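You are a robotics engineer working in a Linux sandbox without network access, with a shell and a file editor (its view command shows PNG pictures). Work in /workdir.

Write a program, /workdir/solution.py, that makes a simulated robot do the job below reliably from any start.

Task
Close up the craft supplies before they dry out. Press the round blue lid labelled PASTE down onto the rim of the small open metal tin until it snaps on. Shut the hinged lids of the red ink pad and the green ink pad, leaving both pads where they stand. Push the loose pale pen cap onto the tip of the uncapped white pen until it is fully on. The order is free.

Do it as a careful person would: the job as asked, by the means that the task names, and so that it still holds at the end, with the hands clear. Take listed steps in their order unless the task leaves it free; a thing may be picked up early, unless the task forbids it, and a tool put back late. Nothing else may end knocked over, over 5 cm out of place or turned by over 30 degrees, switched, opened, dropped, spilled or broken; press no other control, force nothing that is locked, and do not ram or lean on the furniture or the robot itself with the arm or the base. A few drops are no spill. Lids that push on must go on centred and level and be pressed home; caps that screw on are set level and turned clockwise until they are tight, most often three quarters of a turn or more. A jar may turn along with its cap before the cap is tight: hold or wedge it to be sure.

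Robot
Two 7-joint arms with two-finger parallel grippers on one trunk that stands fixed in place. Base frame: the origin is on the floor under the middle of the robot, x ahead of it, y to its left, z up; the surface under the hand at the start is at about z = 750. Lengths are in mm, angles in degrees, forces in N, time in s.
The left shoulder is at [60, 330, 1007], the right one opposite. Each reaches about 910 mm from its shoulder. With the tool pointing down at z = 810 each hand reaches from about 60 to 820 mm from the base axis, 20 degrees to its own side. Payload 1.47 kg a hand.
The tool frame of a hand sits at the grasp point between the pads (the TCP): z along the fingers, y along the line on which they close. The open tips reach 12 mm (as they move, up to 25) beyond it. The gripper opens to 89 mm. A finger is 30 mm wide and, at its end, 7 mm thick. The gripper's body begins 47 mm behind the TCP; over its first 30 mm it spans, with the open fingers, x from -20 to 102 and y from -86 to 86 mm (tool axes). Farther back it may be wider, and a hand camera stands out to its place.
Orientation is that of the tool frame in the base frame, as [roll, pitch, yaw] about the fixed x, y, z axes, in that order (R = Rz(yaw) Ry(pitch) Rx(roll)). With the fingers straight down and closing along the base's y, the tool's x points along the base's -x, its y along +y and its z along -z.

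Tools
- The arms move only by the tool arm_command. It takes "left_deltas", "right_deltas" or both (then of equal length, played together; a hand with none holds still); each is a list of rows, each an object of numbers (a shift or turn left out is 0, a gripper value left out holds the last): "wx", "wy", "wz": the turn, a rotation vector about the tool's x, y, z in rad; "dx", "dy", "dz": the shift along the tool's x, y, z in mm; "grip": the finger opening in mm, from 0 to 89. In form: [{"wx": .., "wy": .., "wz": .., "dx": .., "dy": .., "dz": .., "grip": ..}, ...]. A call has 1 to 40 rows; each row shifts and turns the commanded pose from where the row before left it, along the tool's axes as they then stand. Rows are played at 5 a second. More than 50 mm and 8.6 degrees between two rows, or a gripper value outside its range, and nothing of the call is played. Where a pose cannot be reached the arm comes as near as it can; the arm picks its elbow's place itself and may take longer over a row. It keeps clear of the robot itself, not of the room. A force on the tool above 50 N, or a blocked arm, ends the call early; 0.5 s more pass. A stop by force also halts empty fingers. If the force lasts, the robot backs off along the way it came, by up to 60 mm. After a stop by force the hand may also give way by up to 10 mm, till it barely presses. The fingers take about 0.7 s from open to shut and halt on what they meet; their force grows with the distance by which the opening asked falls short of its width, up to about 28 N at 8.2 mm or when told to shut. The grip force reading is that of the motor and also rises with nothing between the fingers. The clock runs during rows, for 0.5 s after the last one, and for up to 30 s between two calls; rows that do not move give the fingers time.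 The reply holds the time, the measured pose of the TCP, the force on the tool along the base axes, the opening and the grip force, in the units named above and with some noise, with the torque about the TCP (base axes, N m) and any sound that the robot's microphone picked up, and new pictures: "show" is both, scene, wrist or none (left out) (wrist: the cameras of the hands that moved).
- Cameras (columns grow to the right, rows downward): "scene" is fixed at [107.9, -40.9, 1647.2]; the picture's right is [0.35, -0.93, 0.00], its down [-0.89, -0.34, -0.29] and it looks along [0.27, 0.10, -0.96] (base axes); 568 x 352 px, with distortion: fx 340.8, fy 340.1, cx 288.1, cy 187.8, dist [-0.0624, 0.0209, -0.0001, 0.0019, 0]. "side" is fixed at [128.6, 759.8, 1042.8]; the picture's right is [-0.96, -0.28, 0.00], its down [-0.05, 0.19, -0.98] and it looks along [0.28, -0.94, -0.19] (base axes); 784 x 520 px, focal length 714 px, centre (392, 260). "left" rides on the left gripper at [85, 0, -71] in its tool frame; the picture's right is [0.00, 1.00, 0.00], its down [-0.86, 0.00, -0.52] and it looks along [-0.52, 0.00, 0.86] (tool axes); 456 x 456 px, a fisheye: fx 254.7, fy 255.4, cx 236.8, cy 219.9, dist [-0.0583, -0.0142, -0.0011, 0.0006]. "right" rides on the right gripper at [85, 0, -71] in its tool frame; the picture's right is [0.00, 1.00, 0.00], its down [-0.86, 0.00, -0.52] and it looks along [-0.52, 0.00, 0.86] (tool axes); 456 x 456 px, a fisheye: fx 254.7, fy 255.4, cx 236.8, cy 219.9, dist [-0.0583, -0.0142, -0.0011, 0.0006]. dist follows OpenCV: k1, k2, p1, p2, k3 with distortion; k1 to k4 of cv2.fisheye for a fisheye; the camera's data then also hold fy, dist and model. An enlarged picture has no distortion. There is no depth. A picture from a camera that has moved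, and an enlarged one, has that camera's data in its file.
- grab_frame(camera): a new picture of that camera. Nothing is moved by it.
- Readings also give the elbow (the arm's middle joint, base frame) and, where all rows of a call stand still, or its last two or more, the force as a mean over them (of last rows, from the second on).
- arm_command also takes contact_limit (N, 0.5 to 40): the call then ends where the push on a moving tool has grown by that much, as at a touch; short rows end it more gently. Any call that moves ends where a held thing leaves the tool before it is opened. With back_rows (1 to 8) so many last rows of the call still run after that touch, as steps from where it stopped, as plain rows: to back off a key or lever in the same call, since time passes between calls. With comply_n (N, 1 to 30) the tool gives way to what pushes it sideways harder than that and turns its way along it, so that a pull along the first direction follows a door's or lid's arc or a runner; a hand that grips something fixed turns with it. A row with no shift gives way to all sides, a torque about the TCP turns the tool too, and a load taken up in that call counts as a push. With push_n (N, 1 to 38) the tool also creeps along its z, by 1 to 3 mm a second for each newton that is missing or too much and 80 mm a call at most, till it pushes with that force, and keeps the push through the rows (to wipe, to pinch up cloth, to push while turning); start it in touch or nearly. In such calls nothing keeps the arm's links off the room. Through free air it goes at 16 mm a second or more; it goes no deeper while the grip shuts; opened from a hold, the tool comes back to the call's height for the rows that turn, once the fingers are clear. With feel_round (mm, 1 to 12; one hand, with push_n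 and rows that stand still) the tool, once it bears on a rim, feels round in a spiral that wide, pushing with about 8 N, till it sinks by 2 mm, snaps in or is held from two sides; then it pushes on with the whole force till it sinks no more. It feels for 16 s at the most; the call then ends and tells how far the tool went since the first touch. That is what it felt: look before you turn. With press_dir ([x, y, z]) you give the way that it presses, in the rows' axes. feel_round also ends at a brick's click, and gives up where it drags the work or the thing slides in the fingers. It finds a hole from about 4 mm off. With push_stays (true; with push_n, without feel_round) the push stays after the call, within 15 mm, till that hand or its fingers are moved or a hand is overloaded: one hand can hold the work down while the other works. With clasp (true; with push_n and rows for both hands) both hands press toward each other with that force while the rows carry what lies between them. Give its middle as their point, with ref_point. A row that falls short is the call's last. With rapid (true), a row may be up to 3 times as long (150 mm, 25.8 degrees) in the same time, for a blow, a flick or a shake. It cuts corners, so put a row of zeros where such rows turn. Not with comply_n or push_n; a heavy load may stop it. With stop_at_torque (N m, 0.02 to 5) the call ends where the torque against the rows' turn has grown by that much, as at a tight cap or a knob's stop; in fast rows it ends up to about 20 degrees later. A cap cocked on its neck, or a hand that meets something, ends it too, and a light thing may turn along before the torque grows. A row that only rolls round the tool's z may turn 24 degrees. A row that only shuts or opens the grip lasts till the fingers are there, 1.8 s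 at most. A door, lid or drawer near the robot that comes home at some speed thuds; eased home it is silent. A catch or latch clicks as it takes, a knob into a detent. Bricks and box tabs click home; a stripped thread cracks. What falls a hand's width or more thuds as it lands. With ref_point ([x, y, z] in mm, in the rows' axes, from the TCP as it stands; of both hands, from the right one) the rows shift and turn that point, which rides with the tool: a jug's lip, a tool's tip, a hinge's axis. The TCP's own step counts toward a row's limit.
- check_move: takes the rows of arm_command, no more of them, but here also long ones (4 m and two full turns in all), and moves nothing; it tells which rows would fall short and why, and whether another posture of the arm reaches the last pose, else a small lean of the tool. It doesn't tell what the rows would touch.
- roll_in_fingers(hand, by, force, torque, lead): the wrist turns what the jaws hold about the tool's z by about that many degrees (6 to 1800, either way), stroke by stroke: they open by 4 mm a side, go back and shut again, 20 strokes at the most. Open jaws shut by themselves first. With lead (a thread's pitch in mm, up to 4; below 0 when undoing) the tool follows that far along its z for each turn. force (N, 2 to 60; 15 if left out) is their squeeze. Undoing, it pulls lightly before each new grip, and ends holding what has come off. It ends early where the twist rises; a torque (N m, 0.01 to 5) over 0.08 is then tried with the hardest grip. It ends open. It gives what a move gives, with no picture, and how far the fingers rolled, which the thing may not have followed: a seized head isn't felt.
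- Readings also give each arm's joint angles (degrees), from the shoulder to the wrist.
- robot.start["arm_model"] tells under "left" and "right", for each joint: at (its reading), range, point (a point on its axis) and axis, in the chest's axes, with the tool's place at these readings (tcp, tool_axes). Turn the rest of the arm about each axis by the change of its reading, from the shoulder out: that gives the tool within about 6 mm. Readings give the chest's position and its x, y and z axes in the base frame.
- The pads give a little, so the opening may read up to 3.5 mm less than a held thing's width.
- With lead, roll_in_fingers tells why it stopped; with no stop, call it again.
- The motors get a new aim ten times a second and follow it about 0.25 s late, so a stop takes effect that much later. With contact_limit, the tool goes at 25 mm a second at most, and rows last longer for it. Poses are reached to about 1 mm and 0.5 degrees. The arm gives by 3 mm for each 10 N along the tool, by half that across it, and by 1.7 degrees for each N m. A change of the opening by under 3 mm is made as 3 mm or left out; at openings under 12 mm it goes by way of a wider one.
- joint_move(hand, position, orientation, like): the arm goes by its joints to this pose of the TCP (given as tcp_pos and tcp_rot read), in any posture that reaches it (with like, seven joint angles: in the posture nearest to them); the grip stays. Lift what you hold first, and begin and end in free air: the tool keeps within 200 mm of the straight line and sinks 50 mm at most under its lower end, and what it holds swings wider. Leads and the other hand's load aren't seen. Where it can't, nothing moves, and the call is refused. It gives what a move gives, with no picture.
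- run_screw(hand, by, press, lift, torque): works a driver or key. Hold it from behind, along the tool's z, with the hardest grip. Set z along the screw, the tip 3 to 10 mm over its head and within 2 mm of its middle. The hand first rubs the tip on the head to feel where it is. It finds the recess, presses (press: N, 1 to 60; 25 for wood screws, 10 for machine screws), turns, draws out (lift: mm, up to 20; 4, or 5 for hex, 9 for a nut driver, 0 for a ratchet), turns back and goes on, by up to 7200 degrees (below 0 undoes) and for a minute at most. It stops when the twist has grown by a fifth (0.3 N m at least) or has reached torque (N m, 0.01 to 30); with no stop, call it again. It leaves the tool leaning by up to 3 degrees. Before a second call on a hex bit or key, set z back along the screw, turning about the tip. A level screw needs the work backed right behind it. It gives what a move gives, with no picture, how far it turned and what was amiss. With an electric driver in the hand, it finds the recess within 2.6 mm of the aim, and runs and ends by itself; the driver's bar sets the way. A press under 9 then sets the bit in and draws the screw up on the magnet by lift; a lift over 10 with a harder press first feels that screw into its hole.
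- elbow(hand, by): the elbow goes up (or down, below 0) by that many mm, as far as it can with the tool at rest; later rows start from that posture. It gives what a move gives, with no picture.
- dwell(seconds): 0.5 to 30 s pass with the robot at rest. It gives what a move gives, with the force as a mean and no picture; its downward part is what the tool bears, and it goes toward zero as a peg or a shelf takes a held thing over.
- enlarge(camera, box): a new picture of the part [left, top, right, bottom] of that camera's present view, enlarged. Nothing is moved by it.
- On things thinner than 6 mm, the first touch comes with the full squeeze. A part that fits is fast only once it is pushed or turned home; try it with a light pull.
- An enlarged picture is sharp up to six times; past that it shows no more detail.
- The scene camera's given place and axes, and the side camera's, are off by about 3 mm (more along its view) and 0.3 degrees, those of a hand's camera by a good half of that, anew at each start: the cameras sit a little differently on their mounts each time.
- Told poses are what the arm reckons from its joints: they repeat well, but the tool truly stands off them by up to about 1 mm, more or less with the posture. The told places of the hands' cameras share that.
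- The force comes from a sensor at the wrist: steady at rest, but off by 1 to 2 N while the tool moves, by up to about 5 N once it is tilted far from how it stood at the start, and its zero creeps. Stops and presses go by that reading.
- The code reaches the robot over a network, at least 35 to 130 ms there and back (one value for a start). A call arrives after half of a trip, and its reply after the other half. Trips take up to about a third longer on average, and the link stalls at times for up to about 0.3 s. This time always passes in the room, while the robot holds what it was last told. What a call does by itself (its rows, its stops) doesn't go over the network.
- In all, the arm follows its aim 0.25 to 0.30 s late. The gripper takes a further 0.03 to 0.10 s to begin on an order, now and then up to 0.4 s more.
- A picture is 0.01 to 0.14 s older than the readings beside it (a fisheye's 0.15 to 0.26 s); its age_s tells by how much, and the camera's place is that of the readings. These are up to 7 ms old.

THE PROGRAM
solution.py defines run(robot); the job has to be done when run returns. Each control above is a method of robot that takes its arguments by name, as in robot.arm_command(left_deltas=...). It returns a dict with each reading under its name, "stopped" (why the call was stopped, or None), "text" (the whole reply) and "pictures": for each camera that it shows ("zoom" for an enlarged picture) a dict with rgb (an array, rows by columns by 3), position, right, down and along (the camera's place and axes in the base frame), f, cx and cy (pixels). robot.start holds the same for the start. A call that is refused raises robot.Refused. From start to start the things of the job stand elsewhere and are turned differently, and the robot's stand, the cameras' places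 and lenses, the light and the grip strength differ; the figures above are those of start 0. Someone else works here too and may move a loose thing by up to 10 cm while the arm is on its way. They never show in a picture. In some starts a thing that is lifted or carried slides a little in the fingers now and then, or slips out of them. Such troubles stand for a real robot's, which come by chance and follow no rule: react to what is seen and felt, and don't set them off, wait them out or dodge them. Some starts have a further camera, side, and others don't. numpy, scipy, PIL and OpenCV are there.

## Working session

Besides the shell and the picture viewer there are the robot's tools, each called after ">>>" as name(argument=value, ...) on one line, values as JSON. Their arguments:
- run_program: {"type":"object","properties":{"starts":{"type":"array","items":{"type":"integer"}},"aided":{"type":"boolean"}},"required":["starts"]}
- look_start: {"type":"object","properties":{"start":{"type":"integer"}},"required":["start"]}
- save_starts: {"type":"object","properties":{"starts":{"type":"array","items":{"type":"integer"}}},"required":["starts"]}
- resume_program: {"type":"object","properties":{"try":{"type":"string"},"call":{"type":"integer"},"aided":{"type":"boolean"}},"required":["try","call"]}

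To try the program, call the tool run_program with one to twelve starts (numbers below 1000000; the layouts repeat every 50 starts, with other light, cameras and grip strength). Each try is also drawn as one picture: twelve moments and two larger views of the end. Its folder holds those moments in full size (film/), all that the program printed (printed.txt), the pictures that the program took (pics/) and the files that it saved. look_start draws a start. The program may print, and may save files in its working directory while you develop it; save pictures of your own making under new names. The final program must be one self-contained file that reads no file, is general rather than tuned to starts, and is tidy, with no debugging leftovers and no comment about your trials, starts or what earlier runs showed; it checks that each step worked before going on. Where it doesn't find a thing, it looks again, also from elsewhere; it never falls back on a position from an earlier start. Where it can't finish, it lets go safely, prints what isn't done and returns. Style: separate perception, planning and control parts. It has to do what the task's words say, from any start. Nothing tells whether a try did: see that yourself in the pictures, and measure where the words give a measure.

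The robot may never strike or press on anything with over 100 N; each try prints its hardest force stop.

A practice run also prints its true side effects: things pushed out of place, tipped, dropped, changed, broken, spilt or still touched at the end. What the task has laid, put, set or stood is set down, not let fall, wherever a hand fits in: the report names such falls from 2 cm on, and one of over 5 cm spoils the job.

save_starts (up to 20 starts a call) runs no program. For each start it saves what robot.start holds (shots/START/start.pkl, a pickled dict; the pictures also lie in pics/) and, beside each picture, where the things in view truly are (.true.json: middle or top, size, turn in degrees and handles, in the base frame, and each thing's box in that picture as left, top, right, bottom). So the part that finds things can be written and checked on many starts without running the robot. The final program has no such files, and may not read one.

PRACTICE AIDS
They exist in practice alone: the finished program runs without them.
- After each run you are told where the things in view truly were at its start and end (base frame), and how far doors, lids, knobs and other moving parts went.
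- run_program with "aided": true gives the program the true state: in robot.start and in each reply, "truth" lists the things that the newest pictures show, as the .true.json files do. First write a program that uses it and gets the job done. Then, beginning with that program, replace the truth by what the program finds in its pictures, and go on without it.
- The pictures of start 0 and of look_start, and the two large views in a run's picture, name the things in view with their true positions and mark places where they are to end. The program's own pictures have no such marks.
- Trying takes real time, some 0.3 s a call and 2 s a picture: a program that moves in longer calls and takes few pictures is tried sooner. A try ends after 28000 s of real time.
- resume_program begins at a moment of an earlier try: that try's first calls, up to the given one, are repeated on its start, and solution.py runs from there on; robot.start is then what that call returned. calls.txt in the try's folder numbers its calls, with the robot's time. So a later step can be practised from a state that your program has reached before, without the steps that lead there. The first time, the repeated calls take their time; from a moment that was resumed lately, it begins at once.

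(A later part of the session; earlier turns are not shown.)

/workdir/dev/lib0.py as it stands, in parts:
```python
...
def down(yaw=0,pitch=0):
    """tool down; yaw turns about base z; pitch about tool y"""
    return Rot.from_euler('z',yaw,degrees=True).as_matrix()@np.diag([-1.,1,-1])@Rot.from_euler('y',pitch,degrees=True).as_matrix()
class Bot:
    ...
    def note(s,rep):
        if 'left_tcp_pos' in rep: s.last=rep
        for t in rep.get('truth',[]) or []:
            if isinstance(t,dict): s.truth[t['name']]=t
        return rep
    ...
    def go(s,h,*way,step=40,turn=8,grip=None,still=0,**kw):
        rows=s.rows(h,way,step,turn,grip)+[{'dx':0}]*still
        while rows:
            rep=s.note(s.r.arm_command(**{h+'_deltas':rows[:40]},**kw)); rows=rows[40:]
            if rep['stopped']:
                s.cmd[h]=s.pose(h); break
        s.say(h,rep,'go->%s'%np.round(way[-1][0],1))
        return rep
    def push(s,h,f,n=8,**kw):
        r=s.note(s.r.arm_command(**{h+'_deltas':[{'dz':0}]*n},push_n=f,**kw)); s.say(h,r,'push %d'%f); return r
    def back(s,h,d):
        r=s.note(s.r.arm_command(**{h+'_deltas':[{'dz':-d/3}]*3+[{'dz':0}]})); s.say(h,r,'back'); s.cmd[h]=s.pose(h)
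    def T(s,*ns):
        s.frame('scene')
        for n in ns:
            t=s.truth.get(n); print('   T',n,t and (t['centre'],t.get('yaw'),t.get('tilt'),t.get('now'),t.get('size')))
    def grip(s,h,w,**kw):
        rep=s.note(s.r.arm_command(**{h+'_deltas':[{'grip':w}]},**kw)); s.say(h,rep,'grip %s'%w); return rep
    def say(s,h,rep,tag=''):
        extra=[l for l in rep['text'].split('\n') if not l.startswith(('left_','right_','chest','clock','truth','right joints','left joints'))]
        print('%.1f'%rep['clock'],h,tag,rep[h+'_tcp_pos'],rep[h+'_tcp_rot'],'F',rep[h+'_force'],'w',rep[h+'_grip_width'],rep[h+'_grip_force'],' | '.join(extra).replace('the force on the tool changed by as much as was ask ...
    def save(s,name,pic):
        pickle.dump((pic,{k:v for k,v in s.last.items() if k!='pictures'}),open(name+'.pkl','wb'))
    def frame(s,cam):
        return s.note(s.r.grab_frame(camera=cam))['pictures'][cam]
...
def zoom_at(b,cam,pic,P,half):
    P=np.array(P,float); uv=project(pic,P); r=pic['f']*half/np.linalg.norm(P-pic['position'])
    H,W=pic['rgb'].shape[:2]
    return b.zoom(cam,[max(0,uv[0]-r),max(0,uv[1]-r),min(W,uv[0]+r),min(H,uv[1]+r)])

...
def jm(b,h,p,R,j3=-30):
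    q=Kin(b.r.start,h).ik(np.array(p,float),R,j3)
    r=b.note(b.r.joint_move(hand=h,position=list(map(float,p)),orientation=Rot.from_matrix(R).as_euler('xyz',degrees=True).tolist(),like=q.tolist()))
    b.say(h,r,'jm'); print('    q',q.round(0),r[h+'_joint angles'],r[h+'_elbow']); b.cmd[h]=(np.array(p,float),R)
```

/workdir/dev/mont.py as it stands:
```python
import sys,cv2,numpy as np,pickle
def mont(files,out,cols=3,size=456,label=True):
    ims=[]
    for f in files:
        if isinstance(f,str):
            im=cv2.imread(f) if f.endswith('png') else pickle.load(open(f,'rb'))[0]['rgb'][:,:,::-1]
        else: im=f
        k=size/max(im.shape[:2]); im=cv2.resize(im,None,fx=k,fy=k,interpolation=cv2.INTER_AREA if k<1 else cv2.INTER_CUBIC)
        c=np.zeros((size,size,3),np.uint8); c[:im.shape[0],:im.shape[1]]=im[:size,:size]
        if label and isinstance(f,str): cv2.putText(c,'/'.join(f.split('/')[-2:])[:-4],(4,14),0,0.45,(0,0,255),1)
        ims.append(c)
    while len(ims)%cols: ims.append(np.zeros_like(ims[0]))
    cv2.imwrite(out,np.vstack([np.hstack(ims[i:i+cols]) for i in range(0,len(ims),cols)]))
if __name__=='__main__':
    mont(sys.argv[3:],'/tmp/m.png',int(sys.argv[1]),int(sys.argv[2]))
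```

>>> run_program(starts=[0])

```text
start 0: the program ran to its end; ended at 69 s after 28 calls; force stops 0; side effects: none; picture: runs/006_start0/film.png
truly, at the start (base frame, mm): paste tin middle [602.0, -17.0, 761.0], turned -147.0 degrees; lid of the red ink pad middle [429.0, 250.0, 789.0], turned to 95.0 degrees (shut 0.0, open 125.0); lid of the green ink pad middle [428.0, -190.0, 789.0], turned to 95.0 degrees (shut 0.0, open 125.0); white pen middle [396.0, 58.0, 754.0], turned -102.0 degrees; green ink pad middle [390.0, -190.0, 756.0], turned -90.0 degrees; scrap of backing paper middle [535.0, -235.0, 751.0], its own corners [[515.0, -219.0, 752.0], [523.0, -258.0, 752.0], [555.0, -251.0, 751.0], [546.0, -212.0, 751.0]], 100% lying open; buy gifts sticker middle [567.0, -163.0, 753.0], its own corners [[566.0, -150.0, 753.0], [555.0, -179.0, 753.0], [568.0, -175.0, 753.0], [580.0, -146.0, 753.0]], 100% lying open; scrap of backing paper middle [560.0, -280.0, 751.0], its own corners [[544.0, -255.0, 752.0], [531.0, -273.0, 752.0], [576.0, -305.0, 753.0], [589.0, -287.0, 753.0]], 100% lying open; robin sticker middle [615.0, -191.0, 753.0], its own corners [[603.0, -181.0, 753.0], [604.0, -208.0, 753.0], [624.0, -205.0, 753.0], [625.0, -177.0, 753.0]], 100% lying open; bake cookies sticker middle [604.0, -139.0, 753.0], its own corners [[604.0, -124.0, 753.0], [590.0, -159.0, 753.0], [604.0, -153.0, 753.0], [618.0, -118.0, 753.0]], 100% lying open; sticker palette board middle [624.0, -171.0, 751.0], turned -117.0 degrees; holly sticker middle [636.0, -150.0, 753.0], its own corners [[627.0, -143.0, 753.0], [631.0, -166.0, 753.0], [640.0, -165.0, 753.0], [646.0, -137.0, 753.0]], 100% lying open; white pen cap middle [321.0,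 -95.0, 755.0], turned -180.0 degrees; paste tin lid middle [420.0, -20.0, 754.0], turned -90.0 degrees; fir tree sticker middle [653.0, -211.0, 753.0], its own corners [[640.0, -197.0, 753.0], [639.0, -216.0, 753.0], [666.0, -223.0, 753.0], [666.0, -206.0, 753.0]], 100% lying open; red ink pad middle [390.0, 250.0, 756.0], turned -90.0 degrees
truly, at the end (base frame, mm): paste tin middle [602.0, -17.0, 761.0], turned -147.0 degrees; lid of the red ink pad middle [429.0, 250.0, 789.0], turned to 95.0 degrees (shut 0.0, open 125.0); lid of the green ink pad middle [428.0, -190.0, 789.0], turned to 95.0 degrees (shut 0.0, open 125.0); white pen middle [396.0, 58.0, 754.0], turned -102.0 degrees; paste tin lid middle [420.0, -20.0, 754.0], turned -90.0 degrees; green ink pad middle [390.0, -190.0, 756.0], turned -90.0 degrees; white pen cap middle [321.0, -95.0, 755.0], turned -180.0 degrees; red ink pad middle [390.0, 250.0, 756.0], turned -90.0 degrees; buy gifts sticker middle [567.0, -163.0, 753.0], its own corners [[566.0, -150.0, 753.0], [555.0, -179.0, 753.0], [568.0, -175.0, 753.0], [580.0, -146.0, 753.0]], 100% lying open; bake cookies sticker middle [604.0, -139.0, 753.0], its own corners [[604.0, -124.0, 753.0], [590.0, -159.0, 753.0], [604.0, -153.0, 753.0], [618.0, -118.0, 753.0]], 100% lying open; scrap of backing paper middle [535.0, -235.0, 751.0], its own corners [[515.0, -219.0, 752.0], [523.0, -258.0, 752.0], [555.0, -251.0, 751.0], [546.0, -212.0, 751.0]], 100% lying open; robin sticker middle [615.0, -191.0, 753.0], its own corners [[603.0, -181.0, 753.0], [604.0, -208.0, 753.0], [624.0, -205.0, 753.0], [625.0, -177.0, 753.0]], 100% lying open; sticker palette board middle [624.0, -171.0, 751.0], turned -117.0 degrees; holly sticker middle [636.0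, -150.0, 753.0], its own corners [[627.0, -143.0, 753.0], [631.0, -166.0, 753.0], [640.0, -165.0, 753.0], [646.0, -137.0, 753.0]], 100% lying open; leaf sticker middle [580.0, 251.0, 771.0], its own corners [[573.0, 264.0, 771.0], [573.0, 247.0, 770.0], [587.0, 237.0, 771.0], [586.0, 254.0, 771.0]], 100% lying open; orange flower sticker middle [577.0, 294.0, 771.0], its own corners [[564.0, 302.0, 771.0], [562.0, 289.0, 771.0], [588.0, 285.0, 771.0], [586.0, 304.0, 771.0]], 100% lying open
truly, parts that move: lid of the red ink pad turns from 0 (shut) to 125 (open) degrees: 95 at the start, 95 to 95 on the way, 95 at the end; lid of the green ink pad turns from 0 (shut) to 125 (open) degrees: 95 at the start, 95 to 95 on the way, 95 at the end
1, -193.1, 1260.9]
32.9 left jm [276.3, 109.9, 899.9] [179.8, 0.0, 150.1] F [-0.1, 0.1, -0.1] w 88.9 0.1 
    q [  92.  -38.  -45.  153.  -30.   60. -140.] [90.9, -36.9, -43.6, 152.8, -28.9, 59.3, -140.5] [98.1, 475.0, 1263.9]
   CHECK 17 left hand would fall short: row 14, 15, 16, 17 (row 14: the arm would meet the other arm; short by 5.0 mm and 0.0 degrees; no clear posture reaches the last pose from here; it does with the tool turned by [-13.0, 8.0, 0.0] degrees about the base axes)
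theta -90 0
38.5 left jm [400.2, 250.3, 950.3] [-179.8, 0.0, 89.8] F [-0.1, 0.0, -0.1] w 88.9 0.1 
    q [ 13. -22.   0. 142.  -0.  61. 103.] [15.2, -22.2, -1.8, 141.6, -0.8, 60.8, 103.7] [0.0, 347.9, 1298.2]
40.9 right jm [449.9, -49.8, 900.4] [-179.7, -0.1, -90.0] F [0.8, -0.1, -0.5] w 88.9 0.1 
    q [ 36.   6.   0. 121.   0.  53. 126.] [36.2, 6.2, -0.3, 121.1, -0.3, 52.5, 126.1] [128.1, -280.9, 1292.9]
42.0 left jm [450.5, 209.9, 900.0] [-179.7, -0.1, 89.7] F [0.1, 0.1, -0.2] w 88.9 0.1 
    q [ 17.  -7.   0. 136.  -0.  51. 107.] [16.4, -6.3, 0.6, 135.6, 0.1, 51.1, 106.7] [79.1, 323.9, 1304.0]
   CHECK 17 every row is in reach
theta -90 -45
43.7 left jm [399.5, 249.7, 949.9] [179.9, -0.1, 90.0] F [0.0, -0.1, 0.1] w 88.9 0.1 
    q [ 64. -33. -45. 141. -25.  66. 125.] [59.7, -30.7, -41.5, 141.2, -22.1, 64.4, 122.3] [32.1, 447.0, 1279.1]
45.3 right jm [450.3, -50.1, 899.5] [-180.0, 0.0, -89.8] F [0.2, 0.2, 0.0] w 88.9 0.1 
    q [ 79.   9. -45. 121.   8.  53. 120.] [76.0, 8.5, -41.6, 120.8, 7.1, 53.1, 120.3] [114.1, -259.1, 1291.0]
46.5 left jm [450.2, 210.2, 899.9] [-179.7, -0.2, 90.1] F [-0.4, -0.1, -0.1] w 88.9 0.1 
    q [ 63. -10. -45. 136.  -9.  51. 114.] [65.7, -9.6, -47.6, 135.6, -9.2, 51.6, 114.4] [89.9, 359.0, 1301.9]
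   CHECK 17 every row is in reach
52.6 left jm [400.3, 250.1, 950.5] [180.0, 0.0, 179.7] F [-0.3, -0.1, 0.0] w 88.9 0.0 
    q [  46.  -26.  -30.  142.  -14.   62. -154.] [46.5, -26.0, -30.3, 141.3, -14.4, 62.3, -154.7] [19.0, 412.0, 1290.1]
58.7 right jm [450.1, -100.1, 900.5] [179.9, -0.2, 179.9] F [0.4, 0.3, 0.1] w 88.9 0.0 
    q [  60.    2.  -30.  127.    1.   52. -150.] [51.9, 1.7, -21.6, 126.7, 1.0, 51.8, -150.2] [110.9, -297.0, 1297.7]
61.7 right  [449.9, -99.8, 900.0] [180.0, -0.1, -84.1] F [0.2, 0.0, -0.1] w 88.9 0.0 
[48.6, 1.6, -18.1, 126.8, 0.6, 51.7, 114.2] [110.9, -297.0, 1297.7]
68.8 right  [449.8, -100.2, 900.2] [179.8, -0.1, -179.8] F [0.3, -0.2, 0.0] w 88.9 0.0 
[39.1, 1.5, -8.7, 126.9, 0.6, 51.6, -150.3] [111.0, -299.0, 1299.2]
```

```bash
cd /workdir; grep -v " jm " runs/006_start0/printed.txt | cut -c1-200 | head -21
```

```text
theta -12 0
    q [  13.  -22.    0.  142.   -0.   61. -179.] [23.3, -22.7, -9.1, 141.8, -4.2, 60.7, -175.1] [3.0, 363.1, 1296.9]
    q [ 36.  20.   0. 103.   0.  58.  48.] [35.6, 19.8, 0.5, 102.7, -0.1, 57.5, 48.1] [180.8, -243.0, 1265.0]
    q [  55.  -20.    0.  149.   -0.   51. -137.] [55.0, -20.3, 0.2, 148.9, -0.1, 51.5, -136.7] [30.0, 373.1, 1300.0]
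   CHECK 17 left hand would fall short: row 14, 15, 16, 17 (row 14: the arm would meet the other arm; short by 10.0 mm and 0.0 degrees; no clear posture reaches the last pose from here; it does with t
theta -12 -45
    q [  64.  -33.  -45.  141.  -25.   66. -157.] [62.7, -32.0, -44.1, 140.8, -23.9, 65.4, -158.1] [35.8, 455.8, 1275.9]
    q [ 75.  27. -45. 102.  21.  61.  34.] [72.4, 25.6, -42.3, 101.8, 19.6, 60.2, 34.9] [143.1, -186.1, 1254.0]
    q [ 102.  -29.  -45.  148.  -24.   56. -117.] [99.3, -27.3, -42.7, 148.1, -22.5, 55.1, -118.5] [111.0, 423.0, 1285.1]
   CHECK 17 left hand would fall short: row 12, 13, 14, 15, 16, 17 (row 12: the arm would meet the other arm; short by 10.0 mm and 0.0 degrees; no clear posture reaches the last pose from here; it doe
theta -30 0
    q [ 13. -22.   0. 142.  -0.  61. 163.] [13.0, -22.4, 0.3, 141.9, 0.0, 60.5, 163.3] [-2.0, 344.1, 1298.0]
    q [ 35.  17.   0. 107.   0.  56.  65.] [34.7, 17.0, 0.3, 106.6, 0.0, 56.5, 65.1] [170.9, -252.1, 1271.8]
    q [  45.  -27.    0.  154.   -0.   53. -165.] [46.6, -27.2, -1.0, 154.3, -0.8, 53.0, -163.9] [1.0, 394.0, 1292.0]
   CHECK 17 left hand would fall short: row 17 (row 17: the arm would meet the other arm; short by 10.0 mm and 0.0 degrees; no clear posture reaches the last pose from here; it does with the tool turn
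theta -30 -45
    q [  64.  -33.  -45.  141.  -25.   66. -175.] [64.1, -32.8, -45.2, 140.8, -24.9, 65.6, -175.4] [38.0, 461.0, 1272.9]
    q [ 75.  23. -45. 106.  19.  59.  52.] [76.2, 23.6, -46.8, 105.9, 20.0, 59.0, 51.4] [133.1, -193.1, 1260.9]
    q [  92.  -38.  -45.  153.  -30.   60. -140.] [90.9, -36.9, -43.6, 152.8, -28.9, 59.3, -140.5] [98.1, 475.0, 1263.9]
   CHECK 17 left hand would fall short: row 14, 15, 16, 17 (row 14: the arm would meet the other arm; short by 5.0 mm and 0.0 degrees; no clear posture reaches the last pose from here; it does with th
theta -90 0
```

```bash
cd /workdir; cat > dev/e5.py <<'EOF'
def run(robot):
    b=Bot(robot)
    def side(tag,P,r):
        p=b.frame('side'); b.save(tag,zoom_at(b,'side',p,P,r))
    jm(b,'left',[420,300,1000],down(0))
    h='right'
    jm(b,h,[420,-20,880],down(0),-10)
    b.go(h,([420,-20,770.5],down(0)))
    b.grip(h,0)
    b.go(h,([420,-20,802],down(0)),step=10)
    b.go(h,([602,-17,802],down(0)),step=15,still=1)
    b.go(h,([602,-17,775],down(0)),step=2,contact_limit=4)
    b.grip(h,89)
    b.back(h,40)
    b.grip(h,0)
    b.go(h,([602,-17,790],down(0)),step=2,contact_limit=2)
    for f in [5,10,15,20,25,30,38]:
        r=b.push(h,f)
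        b.T('paste tin lid')
        if 'click' in r['text']: break
    b.back(h,60)
    b.T('paste tin lid','paste tin')
    side('lidend',[602,-17,775],55)
    # cap
    b.go(h,([500,-100,900],down(0)),grip=35)
    jm(b,h,[321,-103,880],down(-270),0)
    b.go(h,([321,-103,776.5],down(-270)),still=1)
    b.grip(h,0)
    b.go(h,([321,-103,810],down(-270)),step=10)
    d=np.array([np.cos(np.radians(-12)),np.sin(np.radians(-12)),0]); pen=np.array([396,58,777.])
    capat=pen+d*(67+8+33)
    b.go(h,(capat+[0,0,33],down(-270)),step=15)
    b.go(h,(capat+[0,0,33],down(-192)),turn=12)
    b.go(h,(capat,down(-192)),step=10,still=1)
    b.T('white pen cap','white pen')
    b.grip('left',4)
    jm(b,'left',pen-d*90+[0,0,100],down(-12),0)
    b.go('left',(pen-d*90-[0,0,1.5],down(-12)),still=1)
    b.go('left',(pen-d*81-[0,0,1.5],down(-12)),step=3,still=1)
    b.save('L',b.frame('left')); b.save('R',b.frame('right')); side('both',[420,50,800],130)
    b.go(h,(capat-d*60,down(-192)),step=3,contact_limit=4)
    b.T('white pen cap','white pen'); side('touch',[420,50,770],100)
    for i in range(12):
        r=b.go(h,(b.cmd[h][0]-d*3,None),step=1,still=3); b.say('left',r)
        b.T('white pen cap','white pen')
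        if 'click' in r['text'] or r['stopped']: break
    side('pushed',[420,50,770],100)
    b.go('left',(b.cmd['left'][0]-d*15,None),step=3)
    b.grip(h,30)
    b.back(h,80); b.back('left',80)
    b.T('white pen cap','white pen'); side('done',[420,50,770],100)
EOF
cat dev/lib0.py dev/e5.py > solution.py
```

```text
(no output)
```

>>> run_program(starts=[0], aided=true)

```text
start 0: the program ran to its end; ended at 99 s after 83 calls; force stops 0; side effects: none; picture: runs/007_start0/film.png
truly, at the start (base frame, mm): paste tin middle [602.0, -17.0, 761.0], turned -147.0 degrees; lid of the red ink pad middle [429.0, 250.0, 789.0], turned to 95.0 degrees (shut 0.0, open 125.0); lid of the green ink pad middle [428.0, -190.0, 789.0], turned to 95.0 degrees (shut 0.0, open 125.0); white pen middle [396.0, 58.0, 754.0], turned -102.0 degrees; green ink pad middle [390.0, -190.0, 756.0], turned -90.0 degrees; scrap of backing paper middle [535.0, -235.0, 751.0], its own corners [[515.0, -219.0, 752.0], [523.0, -258.0, 752.0], [555.0, -251.0, 751.0], [546.0, -212.0, 751.0]], 100% lying open; buy gifts sticker middle [567.0, -163.0, 753.0], its own corners [[566.0, -150.0, 753.0], [555.0, -179.0, 753.0], [568.0, -175.0, 753.0], [580.0, -146.0, 753.0]], 100% lying open; scrap of backing paper middle [560.0, -280.0, 751.0], its own corners [[544.0, -255.0, 752.0], [531.0, -273.0, 752.0], [576.0, -305.0, 753.0], [589.0, -287.0, 753.0]], 100% lying open; robin sticker middle [615.0, -191.0, 753.0], its own corners [[603.0, -181.0, 753.0], [604.0, -208.0, 753.0], [624.0, -205.0, 753.0], [625.0, -177.0, 753.0]], 100% lying open; bake cookies sticker middle [604.0, -139.0, 753.0], its own corners [[604.0, -124.0, 753.0], [590.0, -159.0, 753.0], [604.0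, -153.0, 753.0], [618.0, -118.0, 753.0]], 100% lying open; sticker palette board middle [624.0, -171.0, 751.0], turned -117.0 degrees; holly sticker middle [636.0, -150.0, 753.0], its own corners [[627.0, -143.0, 753.0], [631.0, -166.0, 753.0], [640.0, -165.0, 753.0], [646.0, -137.0, 753.0]], 100% lying open; white pen cap middle [321.0, -95.0, 755.0], turned -180.0 degrees; paste tin lid middle [420.0, -20.0, 754.0], turned -90.0 degrees; fir tree sticker middle [653.0, -211.0, 753.0], its own corners [[640.0, -197.0, 753.0], [639.0, -216.0, 753.0], [666.0, -223.0, 753.0], [666.0, -206.0, 753.0]], 100% lying open; red ink pad middle [390.0, 250.0, 756.0], turned -90.0 degrees
truly, at the end (base frame, mm): paste tin middle [603.0, -17.0, 761.0], turned -147.0 degrees; lid of the red ink pad middle [429.0, 250.0, 789.0], turned to 95.0 degrees (shut 0.0, open 125.0); lid of the green ink pad middle [428.0, -190.0, 789.0], turned to 95.0 degrees (shut 0.0, open 125.0); white pen middle [387.0, 57.0, 754.0], turned 78.0 degrees; white pen cap middle [437.0, 47.0, 755.0], turned 77.0 degrees; paste tin lid middle [603.0, -17.0, 771.0], turned -98.0 degrees; red ink pad middle [390.0, 250.0, 756.0], turned -90.0 degrees; pink flower sticker middle [599.0, 225.0, 771.0], its own corners [[591.0, 238.0, 771.0], [587.0, 218.0, 770.0], [607.0, 213.0, 771.0], [610.0, 233.0, 771.0]], 100% lying open; leaf sticker middle [580.0, 251.0, 771.0], its own corners [[573.0, 264.0, 771.0], [573.0, 247.0, 770.0], [587.0, 237.0, 771.0], [586.0, 254.0, 771.0]], 100% lying open; green ink pad middle [390.0, -190.0, 756.0], turned -90.0 degrees; buy gifts sticker middle [567.0, -163.0, 753.0], its own corners [[566.0, -150.0, 753.0], [555.0, -179.0, 753.0], [568.0, -175.0, 753.0], [580.0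, -146.0, 753.0]], 100% lying open; bake cookies sticker middle [604.0, -139.0, 753.0], its own corners [[604.0, -124.0, 753.0], [590.0, -159.0, 753.0], [604.0, -153.0, 753.0], [618.0, -118.0, 753.0]], 100% lying open; green elastic of the sticker book middle [641.0, 202.0, 755.0], its own corners [[615.0, 192.0, 751.0], [619.0, 180.0, 751.0], [634.0, 188.0, 752.0], [678.0, 233.0, 759.0]], 61% lying open; leaf sticker middle [638.0, 240.0, 772.0], its own corners [[632.0, 249.0, 772.0], [631.0, 226.0, 771.0], [643.0, 232.0, 772.0], [644.0, 253.0, 772.0]], 100% lying open; amber flower sticker middle [608.0, 267.0, 771.0], its own corners [[598.0, 279.0, 771.0], [596.0, 258.0, 771.0], [622.0, 261.0, 772.0], [619.0, 276.0, 772.0]], 100% lying open; orange flower sticker middle [577.0, 294.0, 771.0], its own corners [[564.0, 302.0, 771.0], [562.0, 289.0, 771.0], [588.0, 285.0, 771.0], [586.0, 304.0, 771.0]], 100% lying open
truly, parts that move: lid of the red ink pad turns from 0 (shut) to 125 (open) degrees: 95 at the start, 95 to 95 on the way, 95 at the end; lid of the green ink pad turns from 0 (shut) to 125 (open) degrees: 95 at the start, 95 to 95 on the way, 95 at the end; sprung leg of the tweezers turns from 0 (shut) to 4 (open) degrees: -0 at the start, -0 to -0 on the way, -0 at the end
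43.0, 759.0], -96.0, 89, None, [10.0, 12.0, 50.0])
   T white pen ([389.0, 58.0, 756.0], -95.0, 88, None, [9.0, 9.0, 134.0])
85.1 right go->[453.6  46.1 777.7] [469.0, 40.8, 780.9] [-179.8, -1.4, -12.8] F [19.3, -4.6, -0.2] w 9.5 28.2 
85.1 left  [308.3, 77.4, 775.0] [179.5, -1.2, 167.7] F [-15.7, 3.8, 7.3] w 0.0 22.0 
   T white pen cap ([462.0, 44.0, 759.0], -95.0, 89, None, [10.0, 12.0, 50.0])
   T white pen ([388.0, 58.0, 757.0], -94.0, 88, None, [9.0, 9.0, 134.0])
87.1 right go->[450.7  46.7 777.7] [467.7, 40.7, 781.9] [-179.7, -1.6, -12.9] F [21.5, -5.0, -0.2] w 9.5 27.6 
87.1 left  [307.4, 77.8, 774.8] [179.4, -1.3, 167.7] F [-17.8, 4.4, 8.3] w 0.0 22.1 
   T white pen cap ([461.0, 44.0, 760.0], -94.0, 88, None, [10.0, 12.0, 50.0])
   T white pen ([387.0, 58.0, 757.0], -94.0, 88, None, [9.0, 9.0, 134.0])
89.2 right go->[447.8  47.3 777.7] [466.8, 41.3, 782.6] [-179.6, -1.8, -13.1] F [22.7, -5.0, -0.3] w 9.5 27.6 
89.2 left  [306.5, 78.1, 774.7] [179.4, -1.4, 167.6] F [-19.3, 4.6, 8.9] w 0.0 22.3 
   T white pen cap ([460.0, 44.0, 761.0], -93.0, 88, None, [10.0, 12.0, 50.0])
   T white pen ([386.0, 59.0, 757.0], -93.0, 87, None, [9.0, 9.0, 134.0])
91.2 right go->[444.8  48.  777.7] [465.6, 40.8, 782.7] [-179.5, -2.1, -13.2] F [25.8, -5.6, 0.0] w 9.5 27.6 
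91.2 left  [305.5, 78.3, 774.8] [179.4, -1.5, 167.6] F [-21.3, 4.9, 10.0] w 0.0 22.2 
   T white pen cap ([459.0, 44.0, 761.0], -92.0, 88, None, [10.0, 12.0, 50.0])
   T white pen ([385.0, 59.0, 757.0], -93.0, 87, None, [9.0, 9.0, 134.0])
93.3 right go->[441.9  48.6 777.7] [464.2, 40.6, 782.7] [-179.5, -2.2, -13.3] F [27.6, -6.1, -0.4] w 9.5 27.7 
93.3 left  [305.0, 78.2, 774.9] [179.3, -1.5, 167.5] F [-22.5, 5.0, 10.8] w 0.0 21.6 
   T white pen cap ([458.0, 44.0, 761.0], -89.0, 87, None, [10.0, 12.0, 50.0])
   T white pen ([384.0, 59.0, 757.0], -94.0, 88, None, [9.0, 9.0, 134.0])
95.1 left go->[302.1  78.  775.5] [302.2, 78.7, 775.6] [179.8, -0.3, 168.1] F [-0.1, 0.2, -0.2] w 4.2 0.0 stopped in row 6 (left hand): the held thing left the tool; the commanded pose is now the measured one
96.1 right grip 30 [444.3, 48.8, 778.4] [-180.0, 0.1, -11.9] F [0.6, 0.0, -0.4] w 29.6 0.1 
97.5 right back [444.8, 48.4, 858.8] [-180.0, 0.1, -12.0] F [0.3, -0.2, -0.2] w 29.6 0.1 
98.9 left back [302.4, 77.9, 855.6] [179.8, -0.3, 168.1] F [0.0, 0.0, -0.2] w 4.2 0.1 
   T white pen cap ([437.0, 47.0, 755.0], 77.0, 90, None, [10.0, 12.0, 50.0])
   T white pen ([387.0, 57.0, 754.0], 78.0, 90, None, [9.0, 9.0, 134.0])
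```

```bash
cd /workdir; cut -c1-170 runs/007_start0/printed.txt | sed -e 's/None, \[.*//' | sed -n 7,70p; cd runs/007_start0; python3 ../../dev/mont.py 3 520 L.pkl both.pkl touch.pkl pushed.pkl done.pkl lidend.pkl
```

```text
8.2 right go->[420 -20 802] [420.2, -20.3, 801.9] [180.0, -0.1, -179.9] F [0.3, -0.3, -0.3] w 69.2 28.1 
11.6 right go->[602 -17 802] [601.7, -17.4, 802.5] [-179.9, -0.1, -179.9] F [0.5, 0.2, -0.3] w 68.8 26.4 
14.2 right go->[602 -17 775] [602.1, -17.7, 788.4] [-179.9, -0.1, -179.9] F [0.7, -0.1, -0.2] w 68.8 26.3 stopped in row 10 (right hand): CONTACT
15.2 right grip 89 [602.1, -17.7, 788.4] [-179.9, -0.1, -179.9] F [0.6, 0.0, -0.4] w 88.5 0.0 
16.6 right back [601.8, -17.7, 828.3] [-179.9, -0.1, -179.9] F [0.3, -0.3, -0.3] w 88.5 0.1 
18.0 right grip 0 [601.9, -17.6, 828.4] [-179.9, 0.0, -179.9] F [0.3, -0.4, -0.4] w 0.0 21.0 
21.9 right go->[602 -17 790] [602.0, -17.4, 800.8] [-179.9, 0.0, -179.9] F [0.3, -0.2, 0.2] w 0.0 22.3 stopped in row 17 (right hand): CONTACT
24.1 right push 5 [602.5, -16.7, 800.5] [-180.0, 0.1, -179.9] F [-0.4, -0.8, 4.3] w 0.0 22.3 
   T paste tin lid ([603.0, -17.0, 772.0], -97.0, 0, 
26.4 right push 10 [602.9, -16.5, 800.3] [179.9, 0.2, -179.9] F [-2.6, -2.2, 9.8] w 0.0 21.7 
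   T paste tin lid ([603.0, -16.0, 772.0], -97.0, 0, 
28.6 right push 15 [604.2, -15.8, 800.1] [179.7, 0.4, -179.9] F [-2.8, -1.8, 14.9] w 0.0 22.3 
   T paste tin lid ([605.0, -15.0, 772.0], -97.0, 0, 
30.9 right push 20 [604.6, -15.6, 800.0] [179.7, 0.4, -179.9] F [-5.3, -3.0, 19.9] w 0.0 21.8 
   T paste tin lid ([605.0, -15.0, 772.0], -97.0, 0, 
33.1 right push 25 [605.2, -15.3, 799.0] [179.4, 0.5, 179.7] F [-6.3, -3.6, 25.0] w 0.0 21.4 heard: snap
   T paste tin lid ([606.0, -15.0, 771.0], -98.0, 0, 
35.4 right push 30 [606.0, -14.7, 798.9] [179.3, 0.6, 179.7] F [-7.5, -4.4, 29.9] w 0.0 22.2 
   T paste tin lid ([607.0, -14.0, 771.0], -98.0, 0, 
37.7 right push 38 [607.6, -13.9, 799.0] [179.2, 0.7, 179.7] F [-10.0, -5.8, 38.0] w 0.0 21.7 
   T paste tin lid ([608.0, -13.0, 771.0], -98.0, 0, 
39.1 right back [601.9, -17.2, 831.1] [180.0, -0.1, 179.7] F [0.4, -0.2, -0.2] w 0.0 20.9 
   T paste tin lid ([603.0, -17.0, 771.0], -98.0, 0, 
   T paste tin ([603.0, -17.0, 761.0], -147.0, 0, 
40.9 right go->[ 500 -100  900] [500.5, -100.7, 899.5] [179.8, 0.1, -179.9] F [0.3, -0.2, 0.1] w 35.0 0.0 
47.3 right jm [320.8, -103.1, 879.7] [180.0, 0.1, -89.9] F [0.6, 0.0, -0.1] w 35.0 0.0 
    q [ 41. -17.   0. 150.  -0.  47. 131.] [38.9, -16.8, 2.1, 149.6, 0.9, 47.2, 130.2] [31.8, -349.9, 1302.8]
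48.7 right go->[ 321.  -103.   776.5] [320.6, -103.3, 776.4] [179.9, 0.0, -89.8] F [0.2, 0.4, -0.2] w 35.0 0.0 
49.9 right grip 0 [320.7, -103.2, 776.8] [180.0, 0.0, -89.8] F [0.0, -0.7, 2.6] w 9.5 27.7 
51.3 right go->[ 321 -103  810] [321.0, -103.5, 810.3] [179.9, 0.0, -89.8] F [0.5, 0.3, -0.3] w 9.5 27.8 
55.1 right go->[501.6  35.5 810. ] [501.9, 35.7, 809.8] [179.9, -0.1, -89.8] F [0.1, 0.1, 0.0] w 9.5 28.5 
57.0 right go->[501.6  35.5 810. ] [501.6, 36.4, 810.4] [-179.9, -0.1, -12.3] F [-0.2, 0.3, -0.2] w 9.5 27.9 
58.6 right go->[501.6  35.5 777. ] [501.7, 35.8, 777.6] [-179.9, -0.1, -12.2] F [0.6, 0.0, -0.2] w 9.5 28.5 
   T white pen cap ([494.0, 39.0, 756.0], -101.0, 90, 
   T white pen ([396.0, 58.0, 754.0], -102.0, 90, 
60.9 left grip 4 [419.9, 300.4, 1000.0] [179.8, 0.0, -179.9] F [-0.1, -0.1, -0.2] w 4.2 0.1 
62.4 left jm [308.3, 76.5, 876.7] [179.8, -0.1, 168.0] F [-0.1, -0.1, 0.0] w 4.2 0.1 
    q [  46.  -15.    0.  148.   -0.   46. -146.] [45.5, -14.4, 0.1, 148.0, -0.2, 46.6, -146.2] [44.0, 345.9, 1303.9]
63.8 left go->[308.   76.7 775.5] [307.9, 76.6, 775.3] [179.8, -0.1, 168.1] F [-0.1, -0.1, 0.1] w 4.2 0.0 
65.2 left go->[316.8  74.8 775.5] [316.4, 75.3, 775.6] [179.9, -0.1, 168.1] F [-0.3, 0.0, -0.1] w 4.2 0.0 
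68.4 right go->[443.  48. 777.] [477.1, 41.1, 777.7] [-179.9, -0.1, -12.3] F [1.6, -0.6, -0.1] w 9.5 27.9 stopped in row 12 (right hand): CONTACT
   T white pen cap ([470.0, 44.0, 756.0], -101.0, 90, 
   T white pen ([395.0, 58.0, 755.0], -98.0, 89, 
70.6 right go->[474.2  41.7 777.7] [476.1, 41.2, 777.1] [-179.9, -0.3, -12.3] F [3.8, -0.9, 0.0] w 9.5 27.8 
70.6 left  [314.3, 75.9, 775.0] [179.7, -0.5, 168.0] F [-3.1, 0.9, 0.5] w 0.0 21.4 
   T white pen cap ([469.0, 44.0, 756.0], -100.0, 90, 
   T white pen ([394.0, 58.0, 755.0], -99.0, 90, 
72.7 right go->[471.2  42.3 777.7] [475.3, 41.6, 778.1] [-179.8, -0.5, -12.4] F [5.7, -1.3, -0.3] w 9.5 27.8 
72.7 left  [313.3, 76.2, 775.1] [179.7, -0.6, 168.0] F [-5.0, 1.1, 1.5] w 0.0 22.3 
   T white pen cap ([468.0, 45.0, 756.0], -99.0, 89, 
   T white pen ([394.0, 58.0, 755.0], -97.0, 89, 
74.7 right go->[468.3  43.  777.7] [474.2, 41.5, 779.0] [-179.7, -0.8, -12.5] F [8.0, -2.0, -0.2] w 9.5 27.7 
74.7 left  [312.5, 76.4, 775.2] [179.7, -0.7, 167.9] F [-6.7, 1.8, 2.5] w 0.0 21.6 
   T white pen cap ([467.0, 44.0, 757.0], -98.0, 89, 
   T white pen ([393.0, 58.0, 756.0], -96.0, 89, 
76.8 right go->[465.4  43.6 777.7] [473.2, 40.6, 779.4] [-179.7, -0.9, -12.6] F [10.1, -2.1, -0.1] w 9.5 27.9 
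76.8 left  [312.0, 76.4, 774.9] [179.6, -0.7, 167.9] F [-8.4, 2.1, 3.5] w 0.0 22.0 
   T white pen cap ([466.0, 44.0, 758.0], -97.0, 89, 
   T white pen ([392.0, 58.0, 756.0], -96.0, 89, 
78.9 right go->[462.4  44.2 777.7] [472.3, 41.3, 780.0] [-179.7, -1.1, -12.7] F [12.4, -2.7, -0.2] w 9.5 27.9 
78.9 left  [310.9, 76.7, 775.1] [179.6, -0.8, 167.8] F [-10.3, 2.6, 4.4] w 0.0 22.7 
   T white pen cap ([465.0, 44.0, 758.0], -97.0, 89, 
   T white pen ([391.0, 58.0, 756.0], -95.0, 88, 
80.9 right go->[459.5  44.8 777.7] [470.9, 40.3, 779.9] [-179.7, -1.3, -12.9] F [14.9, -3.0, -0.2] w 9.5 28.2 
```

View /tmp/m.png

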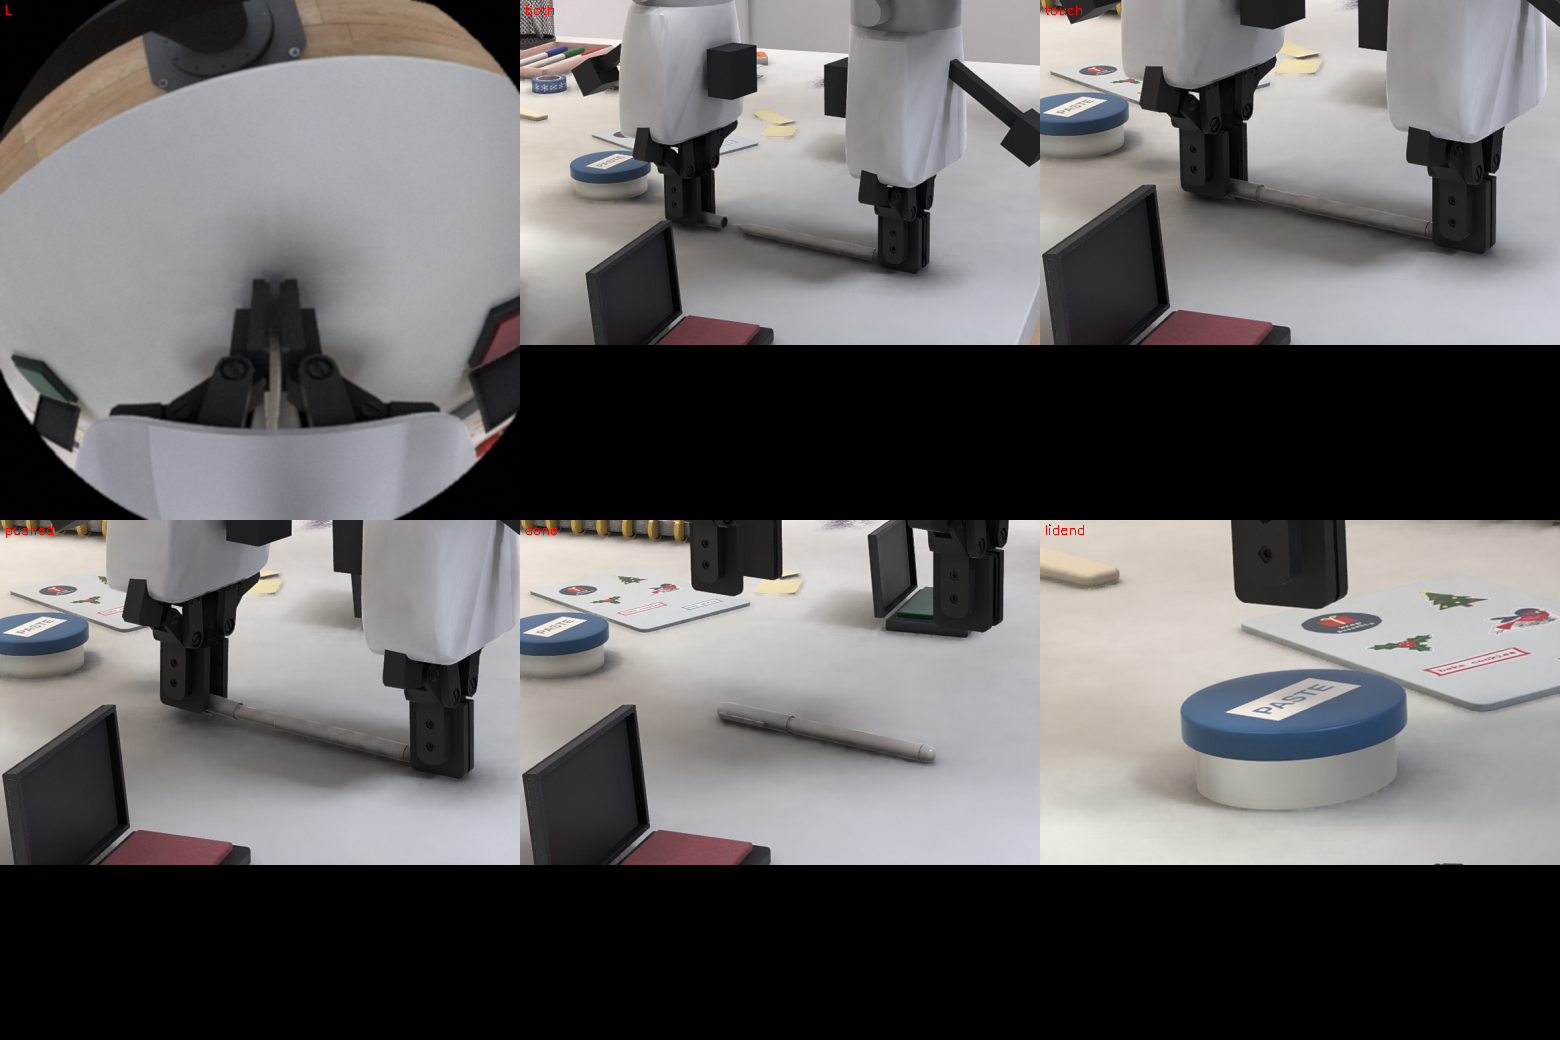

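```bash
cd /workdir; cat > dev/e6.py <<'EOF'
def run(robot):
    b=Bot(robot)
    def side(tag,P,r):
        p=b.frame('side'); b.save(tag,zoom_at(b,'side',p,P,r))
    def look(h,tag,P,half,cam_at,yaw=0,pitch=0):
        R=down(yaw,pitch); p=np.array(cam_at)-R@np.array([85,0,-71.])
        jm(b,h,p,R,0)
        b.go(h,(p,R),still=2)
        pic=b.frame(h)
        z=zoom_at(b,h,pic,P,half); b.save(tag,z)
    def rel():
        b.frame('scene'); c=np.array(b.truth['white pen cap']['centre']); p=np.array(b.truth['white pen']['centre'])
        print('      overlap %.1f lat %.1f dz %.1f'%(92-(c-p)@d,(c-p)@np.cross([0,0,1],d),(c-p)[2]))
    d=np.array([np.cos(np.radians(-12)),np.sin(np.radians(-12)),0]); pen=np.array([396,58,776.])
    jm(b,'right',[420,-300,1000],down(0),0)
    look('left','tip',[440,49,755],28,[440,70,870],yaw=-102,pitch=0)
    look('left','whole',[396,58,755],75,[396+10,58+47,900],yaw=-102,pitch=0)
    look('left','mouth',[321,-70,755],16,[321,20,850],yaw=-90,pitch=-20)
    jm(b,'left',[420,300,1000],down(0),0)
    h='right'
    b.grip(h,35)
    jm(b,h,[321,-103,880],down(-270),0)
    b.go(h,([321,-103,776.],down(-270)),still=1)
    b.grip(h,0)
    b.go(h,([321,-103,810],down(-270)),step=10)
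    capat=pen+d*(67+8+33)
    b.go(h,(capat+[0,0,33],down(-270)),step=15)
    b.go(h,(capat+[0,0,33],down(-192)),turn=12)
    b.go(h,(capat,down(-192)),step=10,still=1)
    b.grip('left',30)
    jm(b,'left',pen-d*55+[0,0,100],down(-12),0)
    b.go('left',(pen-d*55,down(-12)),still=1)
    b.grip('left',0)
    rel()
    b.save('L',b.frame('left')); b.save('R',b.frame('right')); side('both',[450,50,765],50)
    b.go(h,(capat-d*60,down(-192)),step=2,contact_limit=3)
    rel(); side('touch',[450,50,765],50)
    for i in range(16):
        r=b.go(h,(b.cmd[h][0]-d*3,None),step=1,still=3); b.say('left',r)
        rel()
        if 'heard' in r['text'] or r['stopped']: break
    side('pushed',[420,50,770],100)
    b.note(robot.arm_command(left_deltas=[{'grip':30}],right_deltas=[{'grip':30}]))
    b.back(h,80); b.back('left',80)
    rel(); side('done',[420,50,770],100)
EOF
cat dev/lib0.py dev/e6.py > solution.py
```

```text
(no output)
```

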